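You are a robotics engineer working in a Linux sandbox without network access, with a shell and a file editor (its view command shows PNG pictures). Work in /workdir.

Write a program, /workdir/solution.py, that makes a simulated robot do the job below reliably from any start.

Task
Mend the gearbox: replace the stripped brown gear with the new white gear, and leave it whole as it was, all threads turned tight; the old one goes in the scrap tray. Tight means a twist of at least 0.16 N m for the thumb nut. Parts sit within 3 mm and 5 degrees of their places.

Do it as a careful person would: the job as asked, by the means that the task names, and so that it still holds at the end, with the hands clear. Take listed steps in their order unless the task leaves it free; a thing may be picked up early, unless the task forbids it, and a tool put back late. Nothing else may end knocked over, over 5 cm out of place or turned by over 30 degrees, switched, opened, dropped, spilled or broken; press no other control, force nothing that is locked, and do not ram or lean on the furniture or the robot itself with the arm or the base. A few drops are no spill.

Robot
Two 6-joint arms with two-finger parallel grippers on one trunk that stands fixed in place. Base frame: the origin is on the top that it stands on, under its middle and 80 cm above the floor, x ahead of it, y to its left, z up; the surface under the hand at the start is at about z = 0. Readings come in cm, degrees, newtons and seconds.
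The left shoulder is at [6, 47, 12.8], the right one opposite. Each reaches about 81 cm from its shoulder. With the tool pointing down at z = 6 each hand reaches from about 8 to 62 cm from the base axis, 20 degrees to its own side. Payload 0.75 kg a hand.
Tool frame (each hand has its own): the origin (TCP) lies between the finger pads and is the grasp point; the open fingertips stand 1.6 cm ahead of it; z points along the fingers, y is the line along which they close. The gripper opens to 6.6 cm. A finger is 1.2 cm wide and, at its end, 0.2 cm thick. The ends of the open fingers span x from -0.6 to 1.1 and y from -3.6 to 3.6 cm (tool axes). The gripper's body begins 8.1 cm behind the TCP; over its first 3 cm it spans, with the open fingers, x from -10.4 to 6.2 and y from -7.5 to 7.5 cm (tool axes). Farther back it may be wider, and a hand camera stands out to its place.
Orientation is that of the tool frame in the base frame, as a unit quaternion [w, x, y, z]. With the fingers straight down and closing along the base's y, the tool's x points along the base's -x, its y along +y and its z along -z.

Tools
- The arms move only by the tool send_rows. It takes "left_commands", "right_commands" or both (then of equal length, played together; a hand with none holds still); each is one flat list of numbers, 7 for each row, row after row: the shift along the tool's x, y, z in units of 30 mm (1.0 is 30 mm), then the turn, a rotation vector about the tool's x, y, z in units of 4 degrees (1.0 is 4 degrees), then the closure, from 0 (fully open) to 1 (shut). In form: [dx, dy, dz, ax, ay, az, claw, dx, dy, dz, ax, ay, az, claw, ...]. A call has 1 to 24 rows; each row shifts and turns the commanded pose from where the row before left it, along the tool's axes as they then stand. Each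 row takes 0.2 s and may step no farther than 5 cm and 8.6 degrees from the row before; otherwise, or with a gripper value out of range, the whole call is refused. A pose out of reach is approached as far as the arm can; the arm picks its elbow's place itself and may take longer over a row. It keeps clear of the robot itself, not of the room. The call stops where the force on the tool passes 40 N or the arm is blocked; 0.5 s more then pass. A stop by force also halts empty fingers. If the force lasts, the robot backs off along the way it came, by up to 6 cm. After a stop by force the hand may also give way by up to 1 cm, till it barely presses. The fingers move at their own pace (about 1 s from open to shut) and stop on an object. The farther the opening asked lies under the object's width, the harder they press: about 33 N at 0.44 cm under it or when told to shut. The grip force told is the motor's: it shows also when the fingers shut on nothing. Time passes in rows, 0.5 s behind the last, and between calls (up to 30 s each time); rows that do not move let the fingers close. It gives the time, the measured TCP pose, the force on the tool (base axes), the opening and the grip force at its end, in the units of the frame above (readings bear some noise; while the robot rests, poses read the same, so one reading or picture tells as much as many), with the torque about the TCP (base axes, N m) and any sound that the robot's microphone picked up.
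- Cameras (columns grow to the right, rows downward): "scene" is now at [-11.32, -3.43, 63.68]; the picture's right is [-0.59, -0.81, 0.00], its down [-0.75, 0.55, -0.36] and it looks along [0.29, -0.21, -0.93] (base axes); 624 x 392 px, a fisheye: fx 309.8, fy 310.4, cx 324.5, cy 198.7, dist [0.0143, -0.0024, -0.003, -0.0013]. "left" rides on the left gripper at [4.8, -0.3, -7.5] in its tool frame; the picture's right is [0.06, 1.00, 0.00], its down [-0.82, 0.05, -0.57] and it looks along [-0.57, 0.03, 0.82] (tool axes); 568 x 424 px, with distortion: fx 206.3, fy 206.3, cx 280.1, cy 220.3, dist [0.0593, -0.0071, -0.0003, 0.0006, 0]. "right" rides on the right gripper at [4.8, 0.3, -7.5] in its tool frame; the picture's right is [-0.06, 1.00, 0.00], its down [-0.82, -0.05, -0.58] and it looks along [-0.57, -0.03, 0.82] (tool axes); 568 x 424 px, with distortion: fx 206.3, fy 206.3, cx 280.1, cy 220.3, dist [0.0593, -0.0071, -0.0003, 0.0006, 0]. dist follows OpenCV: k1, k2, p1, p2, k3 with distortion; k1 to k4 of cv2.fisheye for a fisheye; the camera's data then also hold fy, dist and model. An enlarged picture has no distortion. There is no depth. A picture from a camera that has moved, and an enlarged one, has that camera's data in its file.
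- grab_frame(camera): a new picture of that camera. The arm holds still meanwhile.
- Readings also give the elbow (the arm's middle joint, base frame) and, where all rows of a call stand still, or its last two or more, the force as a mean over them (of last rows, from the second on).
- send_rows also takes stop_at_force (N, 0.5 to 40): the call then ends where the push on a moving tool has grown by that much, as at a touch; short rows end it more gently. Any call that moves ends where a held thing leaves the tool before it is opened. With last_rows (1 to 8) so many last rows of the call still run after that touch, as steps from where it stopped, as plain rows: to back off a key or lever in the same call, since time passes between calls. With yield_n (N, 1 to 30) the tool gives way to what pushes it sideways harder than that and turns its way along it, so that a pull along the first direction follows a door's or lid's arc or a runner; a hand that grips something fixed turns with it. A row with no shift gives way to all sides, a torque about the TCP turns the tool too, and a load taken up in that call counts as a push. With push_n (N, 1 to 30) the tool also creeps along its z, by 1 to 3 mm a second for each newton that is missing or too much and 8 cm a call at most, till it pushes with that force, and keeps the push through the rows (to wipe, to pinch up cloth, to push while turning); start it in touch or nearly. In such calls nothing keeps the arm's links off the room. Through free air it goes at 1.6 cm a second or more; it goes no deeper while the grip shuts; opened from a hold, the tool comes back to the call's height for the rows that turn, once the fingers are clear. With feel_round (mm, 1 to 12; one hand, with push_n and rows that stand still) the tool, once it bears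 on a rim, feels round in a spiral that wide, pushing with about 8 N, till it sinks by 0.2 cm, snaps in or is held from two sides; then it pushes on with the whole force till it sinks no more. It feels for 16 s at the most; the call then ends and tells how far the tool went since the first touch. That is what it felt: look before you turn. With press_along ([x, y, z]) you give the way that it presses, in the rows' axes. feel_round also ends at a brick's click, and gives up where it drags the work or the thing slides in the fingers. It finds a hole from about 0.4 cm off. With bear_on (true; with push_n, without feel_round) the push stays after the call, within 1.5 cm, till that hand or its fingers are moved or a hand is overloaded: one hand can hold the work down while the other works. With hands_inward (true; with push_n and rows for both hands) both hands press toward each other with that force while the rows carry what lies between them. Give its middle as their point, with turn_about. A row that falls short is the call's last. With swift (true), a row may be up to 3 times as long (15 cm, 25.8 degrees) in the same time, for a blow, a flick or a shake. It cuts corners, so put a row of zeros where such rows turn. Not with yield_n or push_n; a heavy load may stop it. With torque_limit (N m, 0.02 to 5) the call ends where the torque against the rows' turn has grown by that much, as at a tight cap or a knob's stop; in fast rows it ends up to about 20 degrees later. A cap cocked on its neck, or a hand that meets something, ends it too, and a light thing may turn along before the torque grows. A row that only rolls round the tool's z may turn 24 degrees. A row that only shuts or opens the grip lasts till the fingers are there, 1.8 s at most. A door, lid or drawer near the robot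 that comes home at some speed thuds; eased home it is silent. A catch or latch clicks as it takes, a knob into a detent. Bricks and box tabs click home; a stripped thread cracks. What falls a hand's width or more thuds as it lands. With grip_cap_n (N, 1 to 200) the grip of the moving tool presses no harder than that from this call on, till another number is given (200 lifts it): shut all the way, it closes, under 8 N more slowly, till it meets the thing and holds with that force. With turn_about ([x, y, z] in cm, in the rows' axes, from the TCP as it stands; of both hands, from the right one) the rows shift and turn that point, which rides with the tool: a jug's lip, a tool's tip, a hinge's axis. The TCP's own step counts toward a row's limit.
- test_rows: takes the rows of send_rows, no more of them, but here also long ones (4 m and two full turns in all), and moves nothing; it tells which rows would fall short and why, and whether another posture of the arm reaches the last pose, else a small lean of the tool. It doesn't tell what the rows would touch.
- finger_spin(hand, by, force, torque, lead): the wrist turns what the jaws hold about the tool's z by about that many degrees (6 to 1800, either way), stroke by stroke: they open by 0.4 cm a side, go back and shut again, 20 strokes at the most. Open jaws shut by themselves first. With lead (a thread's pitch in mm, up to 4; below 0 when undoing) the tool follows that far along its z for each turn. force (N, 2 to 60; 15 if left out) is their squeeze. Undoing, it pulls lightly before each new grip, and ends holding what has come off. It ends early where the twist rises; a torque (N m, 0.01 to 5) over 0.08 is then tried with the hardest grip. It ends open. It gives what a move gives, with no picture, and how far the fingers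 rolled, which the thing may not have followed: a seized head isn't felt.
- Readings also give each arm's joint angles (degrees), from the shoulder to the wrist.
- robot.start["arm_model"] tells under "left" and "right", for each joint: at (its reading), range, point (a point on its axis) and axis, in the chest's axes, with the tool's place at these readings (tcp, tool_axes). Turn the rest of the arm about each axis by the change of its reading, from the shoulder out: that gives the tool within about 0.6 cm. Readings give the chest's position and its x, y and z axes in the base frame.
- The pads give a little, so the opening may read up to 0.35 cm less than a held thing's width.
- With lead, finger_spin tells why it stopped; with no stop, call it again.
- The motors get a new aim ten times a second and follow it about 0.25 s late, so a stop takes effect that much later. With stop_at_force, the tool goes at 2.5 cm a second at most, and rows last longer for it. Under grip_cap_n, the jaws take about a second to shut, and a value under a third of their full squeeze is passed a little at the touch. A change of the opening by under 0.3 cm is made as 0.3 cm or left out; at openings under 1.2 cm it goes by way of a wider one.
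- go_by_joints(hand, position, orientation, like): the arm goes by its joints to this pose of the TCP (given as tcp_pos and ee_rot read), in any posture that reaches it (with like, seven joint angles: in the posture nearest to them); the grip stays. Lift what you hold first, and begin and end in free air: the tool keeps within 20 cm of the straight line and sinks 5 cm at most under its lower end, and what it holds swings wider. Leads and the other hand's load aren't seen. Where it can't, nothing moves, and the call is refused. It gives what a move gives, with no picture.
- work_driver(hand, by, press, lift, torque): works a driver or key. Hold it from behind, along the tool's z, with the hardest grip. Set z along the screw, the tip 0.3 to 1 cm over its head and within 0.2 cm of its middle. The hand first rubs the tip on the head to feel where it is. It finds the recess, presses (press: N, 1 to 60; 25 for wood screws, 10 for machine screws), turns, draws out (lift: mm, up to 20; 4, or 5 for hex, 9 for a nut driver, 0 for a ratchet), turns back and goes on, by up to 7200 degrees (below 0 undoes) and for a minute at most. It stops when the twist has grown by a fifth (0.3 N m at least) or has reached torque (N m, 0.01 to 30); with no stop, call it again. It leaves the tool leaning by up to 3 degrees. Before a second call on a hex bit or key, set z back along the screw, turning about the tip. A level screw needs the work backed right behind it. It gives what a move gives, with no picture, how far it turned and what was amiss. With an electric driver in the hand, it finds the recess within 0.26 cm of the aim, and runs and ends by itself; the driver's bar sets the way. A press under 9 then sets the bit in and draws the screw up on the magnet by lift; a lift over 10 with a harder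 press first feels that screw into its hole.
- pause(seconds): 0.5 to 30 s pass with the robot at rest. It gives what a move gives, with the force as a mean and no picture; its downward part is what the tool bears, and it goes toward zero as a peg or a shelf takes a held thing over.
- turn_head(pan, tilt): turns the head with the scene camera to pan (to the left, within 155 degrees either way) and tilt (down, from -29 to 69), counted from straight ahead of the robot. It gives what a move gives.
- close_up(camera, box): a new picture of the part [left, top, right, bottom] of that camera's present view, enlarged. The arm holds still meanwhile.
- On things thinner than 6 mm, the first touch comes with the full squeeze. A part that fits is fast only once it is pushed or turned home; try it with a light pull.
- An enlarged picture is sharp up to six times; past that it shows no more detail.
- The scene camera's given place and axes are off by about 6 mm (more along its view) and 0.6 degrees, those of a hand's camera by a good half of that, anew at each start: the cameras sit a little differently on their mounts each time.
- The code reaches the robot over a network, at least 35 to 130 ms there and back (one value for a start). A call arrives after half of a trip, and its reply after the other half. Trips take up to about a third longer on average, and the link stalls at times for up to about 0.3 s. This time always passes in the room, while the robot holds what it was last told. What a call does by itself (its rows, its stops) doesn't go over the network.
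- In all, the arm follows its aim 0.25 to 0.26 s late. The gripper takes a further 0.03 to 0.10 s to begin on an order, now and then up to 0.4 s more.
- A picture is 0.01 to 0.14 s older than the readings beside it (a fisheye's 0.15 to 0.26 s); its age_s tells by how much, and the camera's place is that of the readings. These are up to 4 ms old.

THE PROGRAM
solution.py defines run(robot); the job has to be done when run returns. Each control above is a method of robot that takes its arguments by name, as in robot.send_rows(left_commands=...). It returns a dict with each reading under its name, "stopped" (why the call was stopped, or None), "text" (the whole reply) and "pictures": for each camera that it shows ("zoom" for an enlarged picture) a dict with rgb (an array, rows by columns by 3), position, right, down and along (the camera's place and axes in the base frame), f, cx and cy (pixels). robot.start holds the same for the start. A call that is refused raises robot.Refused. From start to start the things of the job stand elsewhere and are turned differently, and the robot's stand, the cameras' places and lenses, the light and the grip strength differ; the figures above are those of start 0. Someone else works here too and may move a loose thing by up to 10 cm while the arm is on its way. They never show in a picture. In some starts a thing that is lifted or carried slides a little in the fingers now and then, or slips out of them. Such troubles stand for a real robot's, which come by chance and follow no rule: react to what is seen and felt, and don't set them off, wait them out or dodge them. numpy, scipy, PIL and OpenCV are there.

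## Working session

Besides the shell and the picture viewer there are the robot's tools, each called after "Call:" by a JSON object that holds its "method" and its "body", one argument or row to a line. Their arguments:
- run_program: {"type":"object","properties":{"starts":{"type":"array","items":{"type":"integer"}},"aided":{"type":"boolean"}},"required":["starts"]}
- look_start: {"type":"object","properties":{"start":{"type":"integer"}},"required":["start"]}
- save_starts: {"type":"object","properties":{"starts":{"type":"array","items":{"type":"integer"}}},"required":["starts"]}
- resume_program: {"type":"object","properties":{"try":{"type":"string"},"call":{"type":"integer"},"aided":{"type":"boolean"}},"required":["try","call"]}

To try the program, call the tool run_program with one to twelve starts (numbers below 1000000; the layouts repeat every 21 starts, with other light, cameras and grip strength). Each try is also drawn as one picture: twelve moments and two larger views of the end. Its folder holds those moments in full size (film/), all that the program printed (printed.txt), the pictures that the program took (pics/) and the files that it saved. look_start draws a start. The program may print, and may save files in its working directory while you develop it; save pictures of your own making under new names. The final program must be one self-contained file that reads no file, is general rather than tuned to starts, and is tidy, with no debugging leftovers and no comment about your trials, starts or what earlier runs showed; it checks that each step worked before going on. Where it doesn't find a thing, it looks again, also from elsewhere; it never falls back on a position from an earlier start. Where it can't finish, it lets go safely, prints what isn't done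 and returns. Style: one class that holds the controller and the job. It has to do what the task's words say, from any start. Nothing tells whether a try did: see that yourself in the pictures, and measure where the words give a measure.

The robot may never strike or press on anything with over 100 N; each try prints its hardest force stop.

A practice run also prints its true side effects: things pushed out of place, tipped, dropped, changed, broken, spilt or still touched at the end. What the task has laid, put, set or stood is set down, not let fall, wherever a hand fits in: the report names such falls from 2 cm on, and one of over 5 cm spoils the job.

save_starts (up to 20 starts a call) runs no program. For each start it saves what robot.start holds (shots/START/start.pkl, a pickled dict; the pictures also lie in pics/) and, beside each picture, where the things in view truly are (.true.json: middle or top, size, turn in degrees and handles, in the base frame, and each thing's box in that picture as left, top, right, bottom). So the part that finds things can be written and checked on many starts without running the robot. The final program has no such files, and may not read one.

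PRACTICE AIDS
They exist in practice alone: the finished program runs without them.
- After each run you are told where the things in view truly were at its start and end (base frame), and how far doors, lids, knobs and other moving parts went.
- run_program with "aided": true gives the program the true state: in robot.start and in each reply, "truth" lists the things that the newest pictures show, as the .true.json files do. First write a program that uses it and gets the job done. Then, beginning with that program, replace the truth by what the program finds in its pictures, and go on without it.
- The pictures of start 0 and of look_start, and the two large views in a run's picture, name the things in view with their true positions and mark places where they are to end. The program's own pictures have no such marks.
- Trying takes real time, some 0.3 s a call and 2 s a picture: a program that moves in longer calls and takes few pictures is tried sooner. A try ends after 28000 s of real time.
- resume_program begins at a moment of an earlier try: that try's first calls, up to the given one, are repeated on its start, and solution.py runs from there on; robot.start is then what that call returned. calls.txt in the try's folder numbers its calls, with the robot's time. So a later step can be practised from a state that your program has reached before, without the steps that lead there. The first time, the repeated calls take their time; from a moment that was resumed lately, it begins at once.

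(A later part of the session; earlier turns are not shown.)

```bash
cd /workdir; cat mkfinal.sh; cat mk.sh; wc -l src/*; cat src/d_job.py
```

```text
#!/bin/sh
cd /workdir
python3 - <<'PY'
import re
s=''.join(open('/workdir/src/'+f).read() for f in ('a_geometry.py','b_arm.py','c_sight.py','d_job.py'))
for a in ('        self.fitted(pic, view, step, edges_seen, expected, name, share)\n','    def fitted(self, *_):\n        pass\n\n','        print(f"{name} at {cells[best].round(1)}, match {score[best]:.2f}")\n'):
    assert s.count(a)==1,a
    s=s.replace(a,'')
s+='\n\ndef run(robot):\n    Mender(robot).run()\n'
open('/workdir/solution.py','w').write(s)
PY
python3 -m py_compile solution.py
#!/bin/sh
cd /workdir; cat src/a_geometry.py src/b_arm.py src/c_sight.py src/d_job.py dev/dbg2.py dev/$1.py > solution.py; python3 -m py_compile solution.py
  295 src/a_geometry.py
  235 src/b_arm.py
  310 src/c_sight.py
  346 src/d_job.py
 1186 total

    # ------------------------------------------------------------ handling

    def engage(self, *poses):
        """Readies the hand that best reaches these poses, with the other out of its way."""
        def strain(hand):
            reach = self.stretch(hand, *poses)
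            return reach - 8 * (hand not in self.parked and reach < 49)
        hand = min(SIDE, key=strain)
        for other in SIDE:
            if other != hand:
                self.park(other)
        if hand not in self.calibrated:
            self.calibrate(hand)
        return hand

    def calibrate(self, hand):
        """Finds the camera's true place on the hand from the fingers, seen over bare bench."""
        self.grip(hand, 6.6)
        for x, y, yaw in ((20, 28, 0), (20, 16, -60), (8, 20, -90)):
            spot = self.free_spot((0, 6), upright(x, y * SIDE[hand]), [hand])
            self.travel(hand, spot @ pointing_down(0, 0, 6, yaw * DEG * SIDE[hand]) @ upright(2))
            tips = carry(inv(self.pose[hand + " camera"]), [[2.5, 4.6, 1.6], [2.5, -4.6, 1.6], [-1, 0, -1.5]])
            if all(self.measure(hand, self.picture(hand, box), "fingers", 0.85)
                   for box in (None, self.box_round(hand, tips))):
                self.calibrated.add(hand)
                return
        raise RuntimeError(f"the {hand} fingers aren't seen clearly")

    def along_gearbox(self, hand, x, height):
        """The gripping pose over the gearbox's middle line that rolls the wrist least."""
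        options = [gripping(self.pose["gearbox"] @ upright(x), height, yaw) for yaw in (0, np.pi)]
        return min(options, key=lambda pose: abs(self.roll_at(hand, pose)))

    def overview(self, hand, x):
        """Measures the gearbox as a whole, unless the hand knows well where it is."""
        self.grip(hand, OPEN)
        if self.vagueness(hand, "gearbox") > 0.5:
            self.travel(hand, self.along_gearbox(hand, x / 3, 14))
            self.see(hand, "gearbox")

    def inspect(self, hand, x):
        """Measures the gearbox from over the place x."""
        self.overview(hand, x)
        self.travel(hand, self.along_gearbox(hand, x, 10))
        self.see(hand, "gearbox")

    def clasp(self, hand, name):
        if not 1.9 < self.grip(hand, 0) < 2.6:
            raise RuntimeError(f"the fingers missed the {name}")

    def take(self, hand, name):
        """Grips a part and notes how it sits between the fingers, which centre it."""
        self.clasp(hand, name)
        pose, tool = self.where(name), self.tool(hand)
        turn = wrap(yaw_of(tool) - yaw_of(pose))
        held = inv(tool) @ pose @ upright(yaw=turn - wrap(turn, THINGS[name]["period"]))
        held[1:3, 3] = 0, min(held[2, 3], THINGS[name]["hold"] + 0.3)
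        self.pose[name], self.place[name] = held, hand
        self.doubt(name, [0.1, 0.04, 0.08], [0.5, 0.7, 4 if name in NUTS else 1.5])

    def draw(self, hand, name):
        """Takes a part on the gearbox and draws it up off its pins; tells whether it came."""
        start, height = self.tool(hand), THINGS[name]["pins"] + 0.8 - self.where(name)[2, 3]
        self.take(hand, name)
        if self.ease(hand, upright(z=height) @ start, 0.25) < min(1.1, height / 2):
            return True
        self.go(hand, start, pace=0.3)
        self.place[name] = "gearbox"
        return False

    def lift_off(self, name):
        x, z = THINGS[name]["seat"]
        hand = self.engage(self.where(name))
        self.inspect(hand, x)
        if name == "brown gear":
            self.read_mesh(hand)
        goal = self.along_gearbox(hand, x, z + THINGS[name]["hold"])
        self.settle(hand, upright(z=2) @ goal, 0.15)
        if self.ease(hand, goal, 0.4) < 0.3:
            self.settle(hand, goal, 0.1, 4)
        if not self.draw(hand, name):
            raise RuntimeError(f"the {name} doesn't come off")

    def read_mesh(self, hand):
        """Notes how the brown gear's teeth stand, for the white gear to go in the same way."""
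        pic, view = self.picture(hand), self.view(hand, "gearbox")[0] @ upright(AXLES[1], 0, 2.3)
        turns = np.arange(-7.5, 7.5, 0.5) * DEG
        _, score, turn = search([(pic, view)], GEAR_FACE, (-0.1, -0.1, 0.1, 0.1), turns, 20)
        self.mesh = turn.flat[score.argmax()]

    def pick_up(self, hand, name, ways=None):
        """Takes a part from the bench; ways are the hand's turns against it to choose from."""
        hold = THINGS[name]["hold"]
        ways = ways or np.arange(7.5, 360, 15) * DEG
        goal = self.easiest(hand, [gripping(self.pose[name], hold, way) for way in ways], name)
        yaw = yaw_of(goal)

        def over(height):
            way = yaw - yaw_of(self.pose[name])
            return gripping(self.pose[name], hold + height, way - wrap(way, np.pi) * (name == "bar"))

        self.grip(hand, OPEN)
        self.travel(hand, over(8))
        self.see(hand, name)
        self.go(hand, over(2.5), pace=1.5)
        self.see(hand, name)
        self.settle(hand, over(1.6), 0.15, 4)
        if self.ease(hand, over(0), 0.4) > 0.4:
            raise RuntimeError(f"the fingers meet something at the {name}")
        self.settle(hand, over(0), 0.1, 4)
        self.take(hand, name)

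    def carrying(self, hand, pose, height=0.0):
        """The tool's pose that holds its part this high over the pose."""
        return upright(z=height) @ pose @ inv(self.pose[self.held(hand)])

    def set_down(self, hand, spot, place="table"):
        """Lowers the held part onto a spot of the bench or of the tray, and lets go."""
        name = self.held(hand)
        ways = (0, np.pi) if name == "bar" else np.arange(24) * 15 * DEG
        goal = self.easiest(hand, [self.carrying(hand, spot @ upright(yaw=way)) for way in ways], "tray" * (place == "tray"))
        self.travel(hand, upright(z=3) @ goal)
        if self.ease(hand, upright(z=0.7) @ goal, 0.4) > 0.7 or self.ease(hand, upright(z=-0.1) @ goal) > 0.7:
            raise RuntimeError(f"the {name} meets something on its way down")
        self.leave(name, place)
        self.grip(hand, OPEN)
        self.go(hand, upright(z=3) @ self.tool(hand), pace=1)
        self.see(hand, name)

    def put_aside(self, hand, hands=None):
        name = self.held(hand)
        self.set_down(hand, self.free_spot(THINGS[name]["span"], self.where(name), hands or [hand]))

    def fetch(self, name, target, ways=lambda hand: None):
        """Gets a part into a hand that reaches the target, by way of the bench's middle if need be."""
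        for _ in range(3):
            hand = self.place[name]
            if hand not in SIDE:
                direct = min(self.stretch(hand, self.pose[name], target) for hand in SIDE) < REACH
                hand = self.engage(self.pose[name], *[target] * direct)
                if direct and name != "brown gear":
                    self.overview(hand, THINGS[name]["seat"][0])
                self.pick_up(hand, name, ways(hand))
            if self.stretch(hand, target) < REACH + 1:
                return hand
            self.put_aside(hand, SIDE)
        raise RuntimeError(f"no hand can bring the {name} to its place")

    def seating(self, hand, name, height):
        """The tool's pose that holds its part over its seat, with its underside at this height."""
        seat, thing = self.pose["gearbox"] @ self.seat(name), THINGS[name]
        way = yaw_of(self.along_gearbox(hand, thing["seat"][0], 0)) - yaw_of(seat)
        seat = seat @ upright(yaw=(way - wrap(way, thing["period"])) * (name != "bar"))
        return self.carrying(hand, seat, height - seat[2, 3])

    def height_on_gearbox(self, name):
        return (inv(self.pose["gearbox"]) @ self.where(name))[2, 3]

    def thread_on(self, hand, name):
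        """Brings the held part over its pins and eases it down till it has sunk onto them."""
        top = THINGS[name]["pins"]
        for x, y in ((0, 0), (0, 0), (0, 0), (0.15, 0), (-0.15, 0), (0, 0.15), (0, -0.15)):
            self.travel(hand, self.seating(hand, name, CLEAR) @ upright(THINGS[name]["aside"]))
            self.see(hand, "gearbox")
            self.go(hand, self.seating(hand, name, CLEAR), self.seating(hand, name, top + 0.7), pace=1)
            self.look(hand, "gearbox")
            self.see(hand, name)
            self.settle(hand, self.seating(hand, name, top + 0.3) @ upright(x, y), 0.06, 8)
            self.ease(hand, self.seating(hand, name, top - 1) @ upright(x, y), 0.12)
            if self.height_on_gearbox(name) < top - 0.32:
                return
            self.ease(hand, self.seating(hand, name, top + 0.8), 0.3)
        raise RuntimeError(f"the {name} doesn't go over its pins")

    def send_home(self, hand, name):
        """Lowers a part down its pins, turning or shifting it a little where it catches."""
        home = THINGS[name]["seat"][1]
        for k in (0, 1, -1, 2, -2, 3, -3, 4, -4):
            nudge = upright(0.05 * np.sign(k), 0.03 * (k % 3 - 1) * (k != 0)) if name == "bar" else upright(yaw=k * 2.5 * DEG)
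            goal = self.seating(hand, name, home - 0.3) @ upright(PAD) @ nudge @ upright(-PAD)
            if k:
                self.go(hand, upright(z=self.tool(hand)[2, 3] - goal[2, 3] + 0.05) @ goal, pace=0.3)
            self.ease(hand, goal, 0.15)
            if self.height_on_gearbox(name) < home + 0.35:
                return
        raise RuntimeError(f"the {name} doesn't go home")

    # ------------------------------------------------------------ nuts

    def wind(self, hand, name, roll, lifts, pace=21 * DEG, **options):
        """Rolls the wrist to this angle round a nut's axis, going from one lift to the other."""
        axis, path = self.where(name), [self.joints(hand)]
        yaw, turn = yaw_of(inv(axis) @ self.tool(hand)), roll - self.roll(hand)
        n = int(abs(turn) / pace) + 1
        for t in np.arange(1, n + 1) / n:
            height = NUT["hold"] + np.interp(t, (0, 1), lifts)
            path.append(self.inverse(hand, gripping(axis, height, yaw + t * turn), path[-1]))
        through = self.follow(hand, path[1:], swift=True, **options)
        if np.linalg.norm(carry(inv(axis) @ self.tool(hand), [PAD, 0, 0])[:2]) > 1.2:
            raise RuntimeError(f"the hand was pushed off the {name}")
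        return through

    def grip_nut(self, hand, name, roll):
        """Opens, rolls the wrist to this angle well over the bar, and grips the nut on its stud."""
        def centred(lift=0.0):
            return gripping(self.where(name), NUT["hold"] + lift, yaw_of(inv(self.where(name)) @ self.tool(hand)))

        lift = THREAD + 0.3 - self.rise[name]
        self.grip(hand, OPEN)
        self.settle(hand, centred(lift), 0.3, 3)
        self.wind(hand, name, roll, (lift, lift))
        self.doubt("gearbox", [0.04, 0.04, 0], [0, 0, 0.2], afresh=False)
        self.look(hand, "gearbox")
        self.settle(hand, centred(), 0.08, 4)
        self.clasp(hand, name)

    def stroke(self, hand, name, roll, **options):
        """Turns the gripped nut, following its thread; tells whether the stroke ran to its end."""
        start = self.roll(hand)

        def rise_at(roll):
            return np.clip(self.rise[name] + PITCH * (roll - start) / (2 * np.pi), 0, THREAD)

        through = self.wind(hand, name, roll, (0, rise_at(roll) - self.rise[name]), **options)
        self.rise[name] = rise_at(self.roll(hand))
        if self.now[hand + "_grip_width"] < 1.9:
            raise RuntimeError(f"the fingers slid off the {name}")
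        return through

    def unscrew(self, name):
        hand = self.engage(self.where(name))
        self.inspect(hand, THINGS[name]["seat"][0])
        for _ in range(12):
            self.grip_nut(hand, name, -ROLL)
            self.stroke(hand, name, ROLL)
            if self.rise[name] > THREAD - 0.02 and self.draw(hand, name):
                return
        raise RuntimeError(f"the {name} doesn't come off")

    def tighten(self, hand, name):
        """Turns a seated nut on in small steps; tells whether the twist has come up."""
        twist = 0
        for _ in range(12):
            self.stroke(hand, name, self.roll(hand) - np.clip(40 * (TWIST - twist), 2.5, 5) * DEG)
            twist = max(twist, self.now[hand + "_wrist_torque"][2])
            if twist >= TWIST:
                break
        return twist > 0.8 * TWIST

    def screw_down(self, name):
        """Runs a nut down its stud, slowly near the end, and tightens it with a fresh grip."""
        hand = self.engage(self.where(name))
        self.inspect(hand, THINGS[name]["seat"][0])
        seated = False
        for _ in range(14):
            self.grip_nut(hand, name, ROLL)
            if seated and self.tighten(hand, name):
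                self.grip(hand, OPEN)
                return
            pace = 21 * DEG if self.rise[name] > 1.3 * PITCH else 7 * DEG
            seated = not self.stroke(hand, name, -ROLL, pace=pace, torque_limit=0.12)
        raise RuntimeError(f"the {name} doesn't get tight")

    # ------------------------------------------------------------ the job

    def prepare(self, _):
        for hand in SIDE:
            self.withdraw(hand)
        self.survey()

    def take_off(self, name):
        if self.place[name] == "gearbox":
            (self.unscrew if name in NUTS else self.lift_off)(name)
            self.put_aside(self.place[name])

    def scrap(self, name):
        if self.place[name] == "gearbox":
            self.lift_off(name)
        hand = self.fetch(name, self.pose["tray"])
        over = [self.carrying(hand, self.pose["tray"] @ upright(yaw=k * np.pi / 2), CLEAR + 3) for k in range(4)]
        self.travel(hand, self.easiest(hand, over, "tray"))
        self.see(hand, "tray")
        self.set_down(hand, self.pose["tray"] @ upright(z=0.4), "tray")

    def fit(self, name):
        """Puts the white gear or the bar in its seat."""
        def ways(hand):
            def roll(way):
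                return max(abs(self.roll_at(hand, self.pose[thing] @ upright(yaw=way))) for thing in (name, "gearbox"))
            return [min((0, np.pi), key=roll)] if name == "bar" else None

        if self.place[name] == "gearbox":
            self.lift_off(name)
        hand = self.fetch(name, self.pose["gearbox"] @ self.seat(name), ways)
        self.thread_on(hand, name)
        self.send_home(hand, name)
        self.place[name] = "gearbox"
        self.grip(hand, OPEN)

    def fasten(self, name):
        if self.place[name] != "gearbox":
            hand = self.fetch(name, self.pose["gearbox"] @ self.seat(name))
            self.thread_on(hand, name)
            self.place[name] = "gearbox"
        self.screw_down(name)

    def finish(self, _):
        for hand in SIDE:
            if self.held(hand):
                self.put_aside(hand)
            self.grip(hand, OPEN)
            self.park(hand)

    def recover(self):
        """Frees the hands and looks at the bench afresh."""
        for hand in SIDE:
            if not self.held(hand):
                self.grip(hand, OPEN)
        self.survey()
        for hand in SIDE:
            if self.held(hand):
                self.put_aside(hand)

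    def attempt(self, step, name):
        """Does a step, recovering and repeating it where it fails; tells whether it got done."""
        for tries in range(5):
            try:
                if tries and step != self.prepare:
                    self.recover()
                step(name)
                return True
            except (RuntimeError, self.robot.Refused) as trouble:
                print(f"Trouble: {trouble}.")
        return False

    def run(self):
        steps = [(self.prepare, "parts"), *((self.take_off, name) for name in (*NUTS, "bar")),
                 (self.scrap, "brown gear"), (self.fit, "white gear"), (self.fit, "bar"),
                 *((self.fasten, name) for name in NUTS), (self.finish, "job")]
        for i, (step, name) in enumerate(steps):
            if not self.attempt(step, name):
                print("Not done:", ", ".join(f"{step.__name__} {name}" for step, name in steps[i:]))
                self.attempt(self.finish, None)
                return
        print("The gearbox is mended.")
```

```bash
cd /workdir; cat src/a_geometry.py src/b_arm.py
```

```text
"""Mends the gearbox: takes off the thumb nuts and the bearing bar, moves the brown gear
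to the scrap tray, fits the white gear, and puts the bar and the nuts back, tight.

Lengths are in cm, angles in radians. Each thing has a frame at the middle of its
underside; the gearbox's x runs from the pinion to the wheel.
"""
import cv2
import numpy as np
from scipy.spatial.transform import Rotation

inv = np.linalg.inv
DEG = np.pi / 180


# ---------------------------------------------------------------- poses

def frame(rotation=None, position=(0, 0, 0)):
    pose = np.eye(4)
    if rotation is not None:
        pose[:3, :3] = rotation
    pose[:3, 3] = position
    return pose


def motion(step):
    """Pose of a motion given as shift and rotation vector."""
    return frame(cv2.Rodrigues(np.array(step[3:], float))[0], step[:3])


def step_of(pose):
    return np.r_[pose[:3, 3], Rotation.from_matrix(pose[:3, :3]).as_rotvec()]


def upright(x=0.0, y=0.0, z=0.0, yaw=0.0):
    return motion([x, y, z, 0, 0, yaw])


def pointing_down(x, y, z, yaw):
    return upright(x, y, z, yaw) @ np.diag([-1.0, 1, -1, 1])


def yaw_of(pose):
    return np.arctan2(-pose[0, 1], pose[1, 1])


def wrap(angle, period=2 * np.pi):
    return (angle + period / 2) % period - period / 2


def carry(pose, points):
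    return np.asarray(points) @ pose[:3, :3].T + pose[:3, 3]


# ---------------------------------------------------------------- shapes

def grid(window, scale):
    """The x and y of a plan's cells; window is least x, least y, most x, most y."""
    return np.stack(np.meshgrid(*(np.arange(window[i], window[i + 2] + 1e-6, 1 / scale) for i in (0, 1))), -1)


def rim(a, b, r, step):
    """Points and outward normals round a rounded rectangle with half sides a and b."""
    points, normals = [], []
    for i, corner in enumerate(np.array([(1, 1), (-1, 1), (-1, -1), (1, -1)]) * [a - r, b - r]):
        n = int(np.ceil(2.4 * r / step))
        angle = (i + (np.arange(n) + 0.5) / max(n, 1)) * np.pi / 2
        out = np.column_stack([np.cos(angle), np.sin(angle)])
        side = np.round([-np.sin(i * np.pi / 2), np.cos(i * np.pi / 2)])
        length = 2 * ((b if i % 2 else a) - r)
        n = int(length / step)
        run = np.outer(np.arange(n) + 0.5, [-side[1], side[0]]) * length / max(n, 1)
        points += [corner + r * out, corner + r * side + run]
        normals += [out, np.tile(side, (n, 1))]
    return np.vstack(points), np.vstack(normals)


def circle(r, step=0.1):
    return rim(r, r, r, step)


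def cogs(points, normals):
    """Points and outward normals of one tooth, repeated 24 times round the axis."""
    turns = [upright(yaw=k * 15 * DEG)[:2, :2] for k in range(24)]
    return tuple(np.vstack([np.array(part) @ turn.T for turn in turns]) for part in (points, normals))


def edge(outline, z, sign, facing=0, x=0.0):
    """Edge samples: point, tangent, sign of the outward step in brightness (0 for either),
    and the side that shows (1 toward the eye, -1 away from it, 0 both)."""
    points, normals = outline
    one = np.ones(len(points))
    return np.column_stack([points + [x, 0], z * one, -normals[:, 1], normals[:, 0], 0 * one, sign * one, facing * one])


def silhouette(outline, bottom, top):
    """The edges of a dark prism on a bright ground."""
    return np.vstack([edge(outline, top, 1, -1), edge(outline, bottom, 1, 1)])


def drum(r, bottom, top, x=0.0):
    """A solid: middle's x, half sides, corner radius, bottom and top."""
    return x, r, r, r, bottom, top


def finger_edges(opening):
    rows = []
    for s in (1, -1):
        near, far = np.array([[0.96, s * opening / 2, 1.6], [-0.06, s * opening / 2, 1.6]])
        for start, run, way, spots in (
                (near + [0, s * 0.085, 0], np.array([0.25, s * 0.272, -1]), -s, np.linspace(0.15, 0.9, 9)),
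                (far, near - far, -s, np.linspace(0.15, 0.85, 8)),
                (far, np.array([-0.166, 0, -1]), s, np.linspace(0.15, 2.5, 16))):
            rows += [[*(start + t * run), *(way * run), 1, 0] for t in spots]
    return np.array(rows)


def hides(solids, points, eye):
    """Which points are hidden from the eye by the solids."""
    hidden = np.zeros(len(points), bool)
    ray = eye - points
    for x, a, b, r, bottom, top in solids:
        near, far = (np.clip((z - points[:, 2]) / ray[:, 2], 0, 1) for z in (bottom, top))
        t = near[:, None] + (far - near)[:, None] * np.linspace(0, 1, 9)
        q = np.abs(points[:, None, :2] + t[..., None] * ray[:, None, :2] - [x, 0]) - [a - r, b - r]
        distance = np.linalg.norm(np.maximum(q, 0), axis=2) + np.minimum(q.max(2), 0) - r
        hidden |= (distance.min(1) < 0.1) & (far > 5e-3)
    return hidden


def fingers_hide(points, eye, opening):
    hidden = np.zeros(len(points), bool)
    for back in np.linspace(-0.2, 7, 25):
        t = (1.6 - back - eye[2]) / (points[:, 2] - eye[2])
        x, y, _ = (eye + (points - eye) * t[:, None]).T
        out = abs(y) - opening / 2
        hidden |= ((t > 0) & (t < 1) & (out > -0.2) & (out < 0.5 + 0.45 * back)
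                   & (x > -0.3 - 0.2 * back) & (x < 1.2 + 0.25 * back))
    return hidden


STUDS = (-8.82, 8.82)
AXLES = (-5.44, -1.61, 3.83)
STUD_TOP, AXLE_TOP, TEETH_TOP = 6.9, 5.5, 3.33
THREAD, PITCH = 0.6, 0.1
TEETH = cogs([[2.3, 0.14], [2.5, 0.098], [2.3, -0.14], [2.5, -0.098], [2.142, 0.282]],
             [[0, 1], [0.39, 0.92], [0, -1], [0.39, -0.92], [0.991, 0.131]])
KNURL = cogs([[1.161, 0.074], [1.161, -0.074]], [[0.882, 0.47], [0.882, -0.47]])
BORE = edge(circle(0.325), 2.4, 1)
GEAR_FACE = np.vstack([edge(TEETH, 1.0, -1), BORE])
BAR_SIDES = grid((-9.2, -1, 9.2, 1), 2.5)[[0, -1]].reshape(-1, 2) * [1, 1.11], np.repeat([[0, -1], [0, 1]], 47, 0)
BAR_FACE = np.vstack([edge(BAR_SIDES, 0.8, 0, -1), *(edge(circle(0.333), 0.8, 1, -1, x) for x in AXLES)])
STUD_HOLES = np.vstack([edge(circle(0.35), 0.8, 1, -1, x) for x in STUDS])

# edges: what a picture shows of it; solids: what it hides; scale: plan cells per cm to
# search it in; match: the least score that counts as found; period: the turn after which
# it looks the same; span: half length and radius of its footprint; seat: its x and z on
# the gearbox; pins: the height of the pins it goes over; hold: the TCP's height over its
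# underside when gripped; aside: the hand's step from which it sees the gearbox's end.
NUT = dict(edges=np.vstack([silhouette(KNURL, 0.38, 1.4), edge(circle(0.332), 1.4, 1)]),
           solids=[drum(1.0, 0, 1.4)], scale=8, period=15 * DEG, span=(0, 1.2), tint="dark", match=0.52,
           pins=STUD_TOP, hold=1.95, aside=-2.5)
GEAR = dict(solids=[drum(2.6, 0, 1), drum(1.1, 1, 2.4)], scale=10, period=15 * DEG, span=(0, 2.6),
            seat=(AXLES[1], 2.3), pins=AXLE_TOP, hold=2.9, aside=6)
THINGS = {
    "gearbox": dict(edges=np.vstack([edge(rim(10.5, 4, 0.82, 0.3), 1.97, 1, -1), edge(rim(10.45, 3.95, 0.8, 0.3), 0, 1, 1)]),
                    solids=[drum(1.6, 2.3, 3.3, AXLES[0]), drum(3.2, 2.3, 3.3, AXLES[2]),
                            *(drum(0.8, 2, 4.9, x) for x in STUDS)],
                    scale=2.5, period=np.pi, span=(6.8, 4.6), tint="dark", match=0.28),
    "tray": dict(edges=silhouette(rim(6, 4.5, 0.8, 0.3), 0, 2.6), solids=[],
                 scale=2.5, period=np.pi, span=(2.2, 5.3), tint="red", match=0.24),
    "bar": dict(edges=np.vstack([BAR_FACE, STUD_HOLES]),
                solids=[(0, 10, 1.1, 0, 0, 0.8)], scale=6, period=2 * np.pi, span=(9.2, 1.3), tint="any", match=0.6,
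                seat=(0, 4.9), pins=STUD_TOP, hold=1.78, aside=6),
    "first nut": dict(NUT, seat=(STUDS[0], 5.7)),
    "second nut": dict(NUT, seat=(STUDS[1], 5.7)),
    "brown gear": dict(GEAR, edges=np.vstack([silhouette(TEETH, 0, 1), BORE]), tint="brown", match=0.2),
    "white gear": dict(GEAR, edges=GEAR_FACE, tint="light", match=0.38),
}
NUTS = ("first nut", "second nut")


# ---------------------------------------------------------------- pictures

def camera_pose(pic):
    axes = np.column_stack([pic["right"], pic["down"], pic["along"]])
    return frame(Rotation.from_matrix(axes).as_matrix(), pic["position"])


def project(pic, points):
    """Pixels of points given in the camera's frame."""
    xy = points[..., :2] / np.maximum(points[..., 2:], 1e-3)
    k = pic.get("dist")
    if pic.get("model") == "fisheye":
        r = np.linalg.norm(points[..., :2], axis=-1, keepdims=True) + 1e-9
        angle = np.arctan2(r, points[..., 2:])
        xy = points[..., :2] / r * angle * np.polyval([*k[::-1], 1], angle ** 2)
    elif k is not None:
        x, y = np.moveaxis(xy, -1, 0)
        r2 = np.minimum(x * x + y * y, 6)
        gain = np.polyval([k[4], k[1], k[0], 1], r2)
        xy = np.stack([x * gain + 2 * k[2] * x * y + k[3] * (r2 + 2 * x * x),
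                       y * gain + 2 * k[3] * x * y + k[2] * (r2 + 2 * y * y)], -1)
    return xy * [pic["f"], pic.get("fy", pic["f"])] + [pic["cx"], pic["cy"]]


def sample(image, pixels):
    return cv2.remap(image, pixels.astype(np.float32), None, cv2.INTER_LINEAR, borderMode=cv2.BORDER_REPLICATE)


def inside(pic, pixels, margin=7):
    size = np.array(pic["rgb"].shape[1::-1])
    return ((pixels > margin) & (pixels < size - margin)).all(-1)


def colours(pic, blur):
    return cv2.GaussianBlur(pic["rgb"].astype(np.float32) / 255 + 0.02, (0, 0), blur)


def plan(pic, view, cells, z):
    """The picture's colours at the cells on the level z of a frame, and which cells it shows."""
    pixels = project(pic, carry(view, np.dstack([cells, np.full(cells.shape[:2], z)])))
    zoom = pic["f"] / np.linalg.norm(view[:3, 3]) * (cells[0, 1, 0] - cells[0, 0, 0])
    return sample(colours(pic, 0.6 * max(zoom, 1)), pixels), inside(pic, pixels)


def search(shots, edges, window, turns, scale):
    """How well the edges fit with their middle at each cell of the window, and at which
    turn best. shots are pictures, each with its view of the window's frame."""
    edges = edges[edges[:, 6] != 0]
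    margin = int(np.hypot(edges[:, 0], edges[:, 1]).max() * scale) + 1
    cells = grid(np.add(window, np.array([-1, -1, 1, 1]) * margin / scale), scale)
    slopes = {}
    for z in set(edges[:, 2]):
        slopes[z] = np.zeros(cells.shape, np.float32)
        for pic, view in shots:
            colour, shown = plan(pic, view, cells, z)
            slope = np.dstack(np.gradient(np.log(colour.mean(2)))[::-1])
            slopes[z][shown] = (slope / (np.linalg.norm(slope, axis=2, keepdims=True) + 0.05))[shown]
    cells = cells[margin:-margin, margin:-margin]
    best, best_turn = np.full((2, *cells.shape[:2]), -1.0)
    for turn in turns:
        spin, score = upright(yaw=turn)[:2, :2], 0
        for z, slope in slopes.items():
            level = edges[edges[:, 2] == z]
            column, row = (np.round(level[:, :2] @ spin.T * scale).astype(int) + margin).T
            kernel = np.zeros((2 * margin + 1, 2 * margin + 1, 2), np.float32)
            np.add.at(kernel, (row, column), level[:, [4, 3]] * [1, -1] * level[:, 6:7] @ spin.T / len(edges))
            score = score + cv2.matchTemplate(slope, kernel, cv2.TM_CCORR)
        best_turn[score > best] = turn
        best = np.maximum(best, score)
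    return cells, best, best_turn


def nearest_edges(grey, pixels, normals, signs, reach):
    """Offsets along the normals to the clearest steps in brightness, and which are clear."""
    offsets = np.arange(-reach - 1.5, reach + 1.51, 0.5)
    profile = sample(grey, pixels[:, None] + offsets[:, None] * normals[:, None])
    rise = profile[:, 2:] - profile[:, :-2]
    rise = np.where(signs[:, None] == 0, abs(rise), rise * signs[:, None])
    before, here, after = rise[:, :-2], rise[:, 1:-1], rise[:, 2:]
    offsets = offsets[2:-2]
    clear = here / np.sqrt(profile[:, 2:-2]) * ((here >= before) & (here >= after))
    best = np.arange(len(pixels)), (np.sqrt(clear.clip(0)) * np.exp(-0.5 * (offsets / reach) ** 2)).argmax(1)
    fraction = (before - after)[best] / np.minimum((before - 2 * here + after)[best], -1e-9)
    return offsets[best[1]] + 0.25 * fraction.clip(-1, 1), clear[best] > 0.015


def fit_edges(pic, view, step, edges_seen, spread, reaches):
    """Moves a thing's view till its edges lie on the picture's. spread is the covariance
    of the motion expected. Gives the motion, its information, and the share of edges met
    (of those along x or of those along y, whichever is less)."""
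    grey = colours(pic, 0.8 if "dist" in pic else 1.1).mean(2)
    prior = inv(spread)
    for reach in reaches:
        moved = view @ motion(step)
        edges = edges_seen(moved)
        if len(edges) < 12:
            return step, None, 0.0
        pixels = project(pic, carry(moved, edges[:, :3]))
        along = project(pic, carry(moved, edges[:, :3] + 0.01 * edges[:, 3:6])) - pixels
        normals = along[:, ::-1] * [-1, 1] / (np.linalg.norm(along, axis=1, keepdims=True) + 1e-12)
        offsets, clear = nearest_edges(grey, pixels, normals, edges[:, 6], reach)
        goal = (pixels * normals).sum(1) + offsets

        def misses(step):
            return (project(pic, carry(view @ motion(step), edges[:, :3])) * normals).sum(1) - goal

        slope = np.column_stack([(misses(step + d) - misses(step)) / 1e-4 for d in 1e-4 * np.eye(6)])
        for scale in np.geomspace(reach / 2, reach / 4, 5):
            miss = misses(step)
            weight = clear / (1 + (miss / scale) ** 2) ** 2 / (1.2 * reach / reaches[-1]) ** 2
            information = slope.T @ (slope * weight[:, None])
            step = step - np.linalg.solve(information + prior, slope.T @ (weight * miss) + prior @ step)
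    met, ways = clear & (abs(misses(step)) < 0.5 * reach), edges[:, 3:5] ** 2
    return step, information, (met @ ways / (ways.sum(0) + 0.1)).min()


# ---------------------------------------------------------------- the robot

SIDE = {"left": 1, "right": -1}
JOINTS = [0, 1, 3, 4, 5, 6]
FRICTION = np.array([0.28, 0.33, 0.4, 0.09, 0.09, 0.2]) * DEG
ROLL = 164 * DEG
REACH = 54
PAD = 0.35
OPEN = 3.8
CLEAR = 8.8
BENCH = (-10, -42, 38, 42)
TWIST = 0.36


def gripping(pose, height, yaw=0.0):
    """The tool's pose with the middle of its pads on the pose's z axis."""
    return pose @ pointing_down(0, 0, height, yaw) @ upright(-PAD)


class Mender:
    """The controller and the job. One Kalman filter holds the errors of the joint readings
    and of the cameras' mounts, and the poses of the things. A step that fails raises
    RuntimeError; the job then clears the hands, looks again and repeats it."""

    def __init__(self, robot):
        self.robot = robot
        self.now = dict(robot.start)
        self.model = robot.start["arm_model"]
        self.chest = robot.start["chest position"]
        self.offset = {hand: np.zeros(6) for hand in SIDE}
        self.lag = {hand: np.zeros(6) for hand in SIDE}
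        self.claw = {hand: 0.0 for hand in SIDE}
        self.calibrated, self.parked, self.found = set(), set(), set()
        self.pose = {name: np.eye(4) for name in THINGS}
        self.place = dict.fromkeys(THINGS, "gearbox") | dict.fromkeys(("gearbox", "tray", "white gear"), "table")
        self.rise = dict.fromkeys(THINGS, 0.0)
        self.vain = {name: [] for name in THINGS}
        self.mesh = 0.0
        self.clearance = None
        unknowns = [*SIDE, *(hand + " camera" for hand in SIDE), *THINGS]
        self.slot = {name: slice(6 * i, 6 * i + 6) for i, name in enumerate(unknowns)}
        self.spread = 1e-8 * np.eye(6 * len(unknowns))
        for hand in SIDE:
            self.pose[hand + " camera"] = inv(self.read_pose(hand)) @ camera_pose(robot.start["pictures"][hand])
            self.doubt(hand, np.array([1.5, 1.2, 1.2]) * DEG, [2.2, 2.2, 3])
            self.doubt(hand + " camera", [0.25, 0.25, 0.45], 0.25)

    # ------------------------------------------------------------ arms

    def call(self, name, **arguments):
        reply = getattr(self.robot, name)(**arguments)
        self.now.update(reply)
        return reply

    def read_pose(self, hand):
        rotation = Rotation.from_quat(np.roll(self.now[hand + "_ee_rot"], -1))
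        return frame(rotation.as_matrix(), self.now[hand + "_tcp_pos"])

    def forward(self, hand, joints):
        """The tool's pose at these joint angles, and its Jacobian."""
        model = self.model[hand]
        pose = frame(position=self.chest)
        axes, pivots = [], []
        for j, angle in zip(JOINTS, joints):
            axis, point = np.array(model["axis"][j]), np.array(model["point"][j])
            axes.append(pose[:3, :3] @ axis)
            pivots.append(carry(pose, point))
            turn = cv2.Rodrigues(axis / np.linalg.norm(axis) * (angle - model["at"][j] * DEG))[0]
            pose = pose @ frame(turn, point - turn @ point)
        left, _, right = np.linalg.svd(np.transpose(model["tool_axes"]))
        pose = pose @ frame(left @ right, model["tcp"])
        return pose, np.vstack([np.cross(axes, pose[:3, 3] - pivots).T, np.transpose(axes)])

    def inverse(self, hand, pose, joints):
        """Joint angles near the given ones that bring the tool to the pose."""
        for _ in range(40):
            reached, jacobian = self.forward(hand, joints)
            miss = (reached[:3, :3] @ step_of(inv(reached) @ pose).reshape(2, 3).T).T.ravel()
            step = np.linalg.solve(jacobian, miss)
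            joints = joints + step / max(1, 4 * abs(step).max())
            if abs(step).max() < 1e-5:
                return joints
        raise RuntimeError(f"the {hand} arm doesn't reach {pose[:3, 3].round(1)}")

    def joints(self, hand):
        """True joint angles, as far as the filter knows."""
        read = np.array(self.now[hand + "_joint angles"])[JOINTS] * DEG
        return self.inverse(hand, self.read_pose(hand), read) + self.offset[hand]

    def tool(self, hand):
        return self.forward(hand, self.joints(hand))[0]

    def bearing(self, hand, pose):
        """Level distance and direction from the shoulder to a pose."""
        x, y = pose[:2, 3] - self.model[hand]["point"][0][:2]
        return np.hypot(x, y), np.arctan2(y, x)

    def stretch(self, hand, *poses):
        """How far the arm has to reach for the farthest of these poses."""
        return max(self.bearing(hand, pose)[0] for pose in poses)

    def roll(self, hand):
        """The wrist's roll, counterclockwise from above."""
        return SIDE[hand] * self.now[hand + "_joint angles"][6] * DEG

    def roll_at(self, hand, pose):
        return wrap(yaw_of(pose) - self.bearing(hand, pose)[1])

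    def send(self, hand, rows, **options):
        """Plays rows; tells whether they ran to their end."""
        before = self.joints(hand)
        reply = self.call("send_rows", **{hand + "_commands": np.ravel(rows).tolist()}, **options)
        moved = min(abs(self.joints(hand) - before)[:5].max(), 30 * DEG)
        self.spread[self.slot[hand], self.slot[hand]] += np.eye(6) * ((0.03 * DEG) ** 2 + 0.002 * DEG * moved)
        self.parked.discard(hand)
        if reply["stopped"]:
            self.lag[hand] = np.zeros(6)
        name = self.held(hand)
        if name and self.now[hand + "_grip_width"] < 1:
            self.lose(name)
            raise RuntimeError(f"the {name} slipped out of the fingers")
        return not reply["stopped"]

    def follow(self, hand, path, **options):
        """Takes the arm through these true joint angles, leading each joint by its friction."""
        start = self.joints(hand)
        last, lag = start, self.lag[hand]
        aim = self.forward(hand, start - self.offset[hand] + lag)[0]
        rows = []
        for joints in path:
            reach = self.stretch(hand, self.forward(hand, joints)[0])
            band = FRICTION * [1, max(1, reach / 18 - 0.8), 1, 1, 1, 1]
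            lag = band * np.clip((joints - last) / (0.05 * DEG), -1, 1)
            pose = self.forward(hand, joints - self.offset[hand] + lag)[0]
            rows.append([*(step_of(inv(aim) @ pose) / np.repeat([3, 4 * DEG], 3)), self.claw[hand]])
            aim, last = pose, joints
        if not all(self.send(hand, rows[i:i + 24], **options) for i in range(0, len(rows), 24)):
            return False
        end = self.joints(hand)
        sliding = (end - start) * np.sign(lag) > 0.1 * DEG
        self.lag[hand] = np.where(sliding, lag, np.clip(lag + last - end, -band, band))
        return True

    def move(self, hand, *goals, pace=2.5, **options):
        """Goes in straight lines through the goals, pace cm a row, the wrist within its range."""
        path = [self.joints(hand)]
        for goal in goals:
            start = self.forward(hand, path[-1])[0]
            turn = wrap(yaw_of(goal) - yaw_of(start))
            swing = wrap(self.bearing(hand, goal)[1] - self.bearing(hand, start)[1])
            roll = SIDE[hand] * (path[-1][5] - self.offset[hand][5]) + turn - swing
            turn += wrap(roll) - roll
            lean = step_of(inv(upright(yaw=turn) @ start) @ goal)[3:]
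            shift = goal[:3, 3] - start[:3, 3]
            n = int(max(np.linalg.norm(shift), (abs(turn) + np.linalg.norm(lean)) / (2.6 * DEG)) / pace) + 1
            for t in np.arange(1, n + 1) / n:
                pose = upright(yaw=t * turn) @ start @ motion([0, 0, 0, *(t * lean)])
                pose[:3, 3] = start[:3, 3] + t * shift
                path.append(self.inverse(hand, pose, path[-1]))
        return self.follow(hand, path[1:], **options)

    def go(self, hand, *goals, pace=2.5):
        if not self.move(hand, *goals, pace=pace):
            raise RuntimeError(f"the {hand} arm was stopped on its way")

    def settle(self, hand, goal, within=0.05, tries=8):
        """Corrects the tool onto the goal; the wrist, which sticks least, does the last bit."""
        for _ in range(tries):
            joints = self.joints(hand)
            pose, jacobian = self.forward(hand, joints)
            miss = goal[:3, 3] - pose[:3, 3]
            level = abs(miss[2]) < 0.12 and np.linalg.norm(step_of(inv(pose) @ goal)[3:]) < 0.7 * DEG
            turn = wrap(yaw_of(goal) - yaw_of(pose))
            if level and np.hypot(*miss[:2]) < within and abs(turn) < within / 10:
                return
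            if level and np.hypot(*miss[:2]) < 0.18:
                step = np.r_[0, 0, 0, np.linalg.solve(jacobian[[0, 1, 5], 3:], [*miss[:2], turn])]
                self.follow(hand, [joints + 0.4 * step, joints + 0.8 * step])
            else:
                self.go(hand, goal, pace=0.8)

    def ease(self, hand, goal, pace=0.2):
        """Goes up or down to the goal till something resists; gives the height still to go."""
        for _ in range(3):
            before = self.tool(hand)[2, 3]
            through = self.move(hand, goal, pace=pace, stop_at_force=7)
            height = self.tool(hand)[2, 3]
            if through or abs(height - before) < 0.15 or abs(height - goal[2, 3]) < 0.15:
                break
        return abs(height - goal[2, 3])

    def grip(self, hand, opening, **options):
        self.claw[hand] = 1 - opening / 6.6
        self.send(hand, [[0] * 6 + [self.claw[hand]]], **options)
        return self.now[hand + "_grip_width"]

    def travel(self, hand, goal):
        """Rises clear of the work, goes round the mast and comes down on the goal."""
        name = self.held(hand)
        height = CLEAR + (THINGS[name]["hold"] if name else 1.6)
        start = self.tool(hand)
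        first, last = (upright(z=max(0, height - pose[2, 3])) @ pose for pose in (start, goal))
        if first[2, 3] - start[2, 3] > 0.5:
            self.go(hand, first, pace=1.5)
        run = (last - first)[:3, 3]
        t = -first[:2, 3] @ run[:2] / (run[:2] @ run[:2] + 1e-6)
        nearest = first[:3, 3] + t * run
        via = []
        if 0.1 < t < 0.9 and np.hypot(*nearest[:2]) < 14:
            angle = np.arctan2(nearest[1], abs(nearest[0]))
            via = [pointing_down(15 * np.cos(angle), 15 * np.sin(angle), nearest[2], 0)]
            roll = (1 - t) * self.roll(hand) + t * self.roll_at(hand, last)
            via[0] = via[0] @ upright(yaw=-roll - self.bearing(hand, via[0])[1])
        self.go(hand, *via, last)
        if last[2, 3] - goal[2, 3] > 0.3:
            self.go(hand, goal, pace=1.5)

    def park(self, hand):
        """Takes a hand out of the other's way and out of the scene camera's view."""
        if hand not in self.parked:
            rest = pointing_down(23, 35 * SIDE[hand], 20, 0)
            self.travel(hand, rest)
            self.parked.add(hand)

    def withdraw(self, hand):
        """Lifts a hand from wherever it starts over the bench's tall things, and parks it."""
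        start = self.tool(hand)
        if start[0, 3] > 30:
            reach, direction = self.bearing(hand, start)
            back = max(0, reach - 42)
            high = upright(-back * np.cos(direction), -back * np.sin(direction), max(0, 32 - start[2, 3])) @ start
            self.go(hand, high, pointing_down(23, 35 * SIDE[hand], 31, 0))
        self.park(hand)
```

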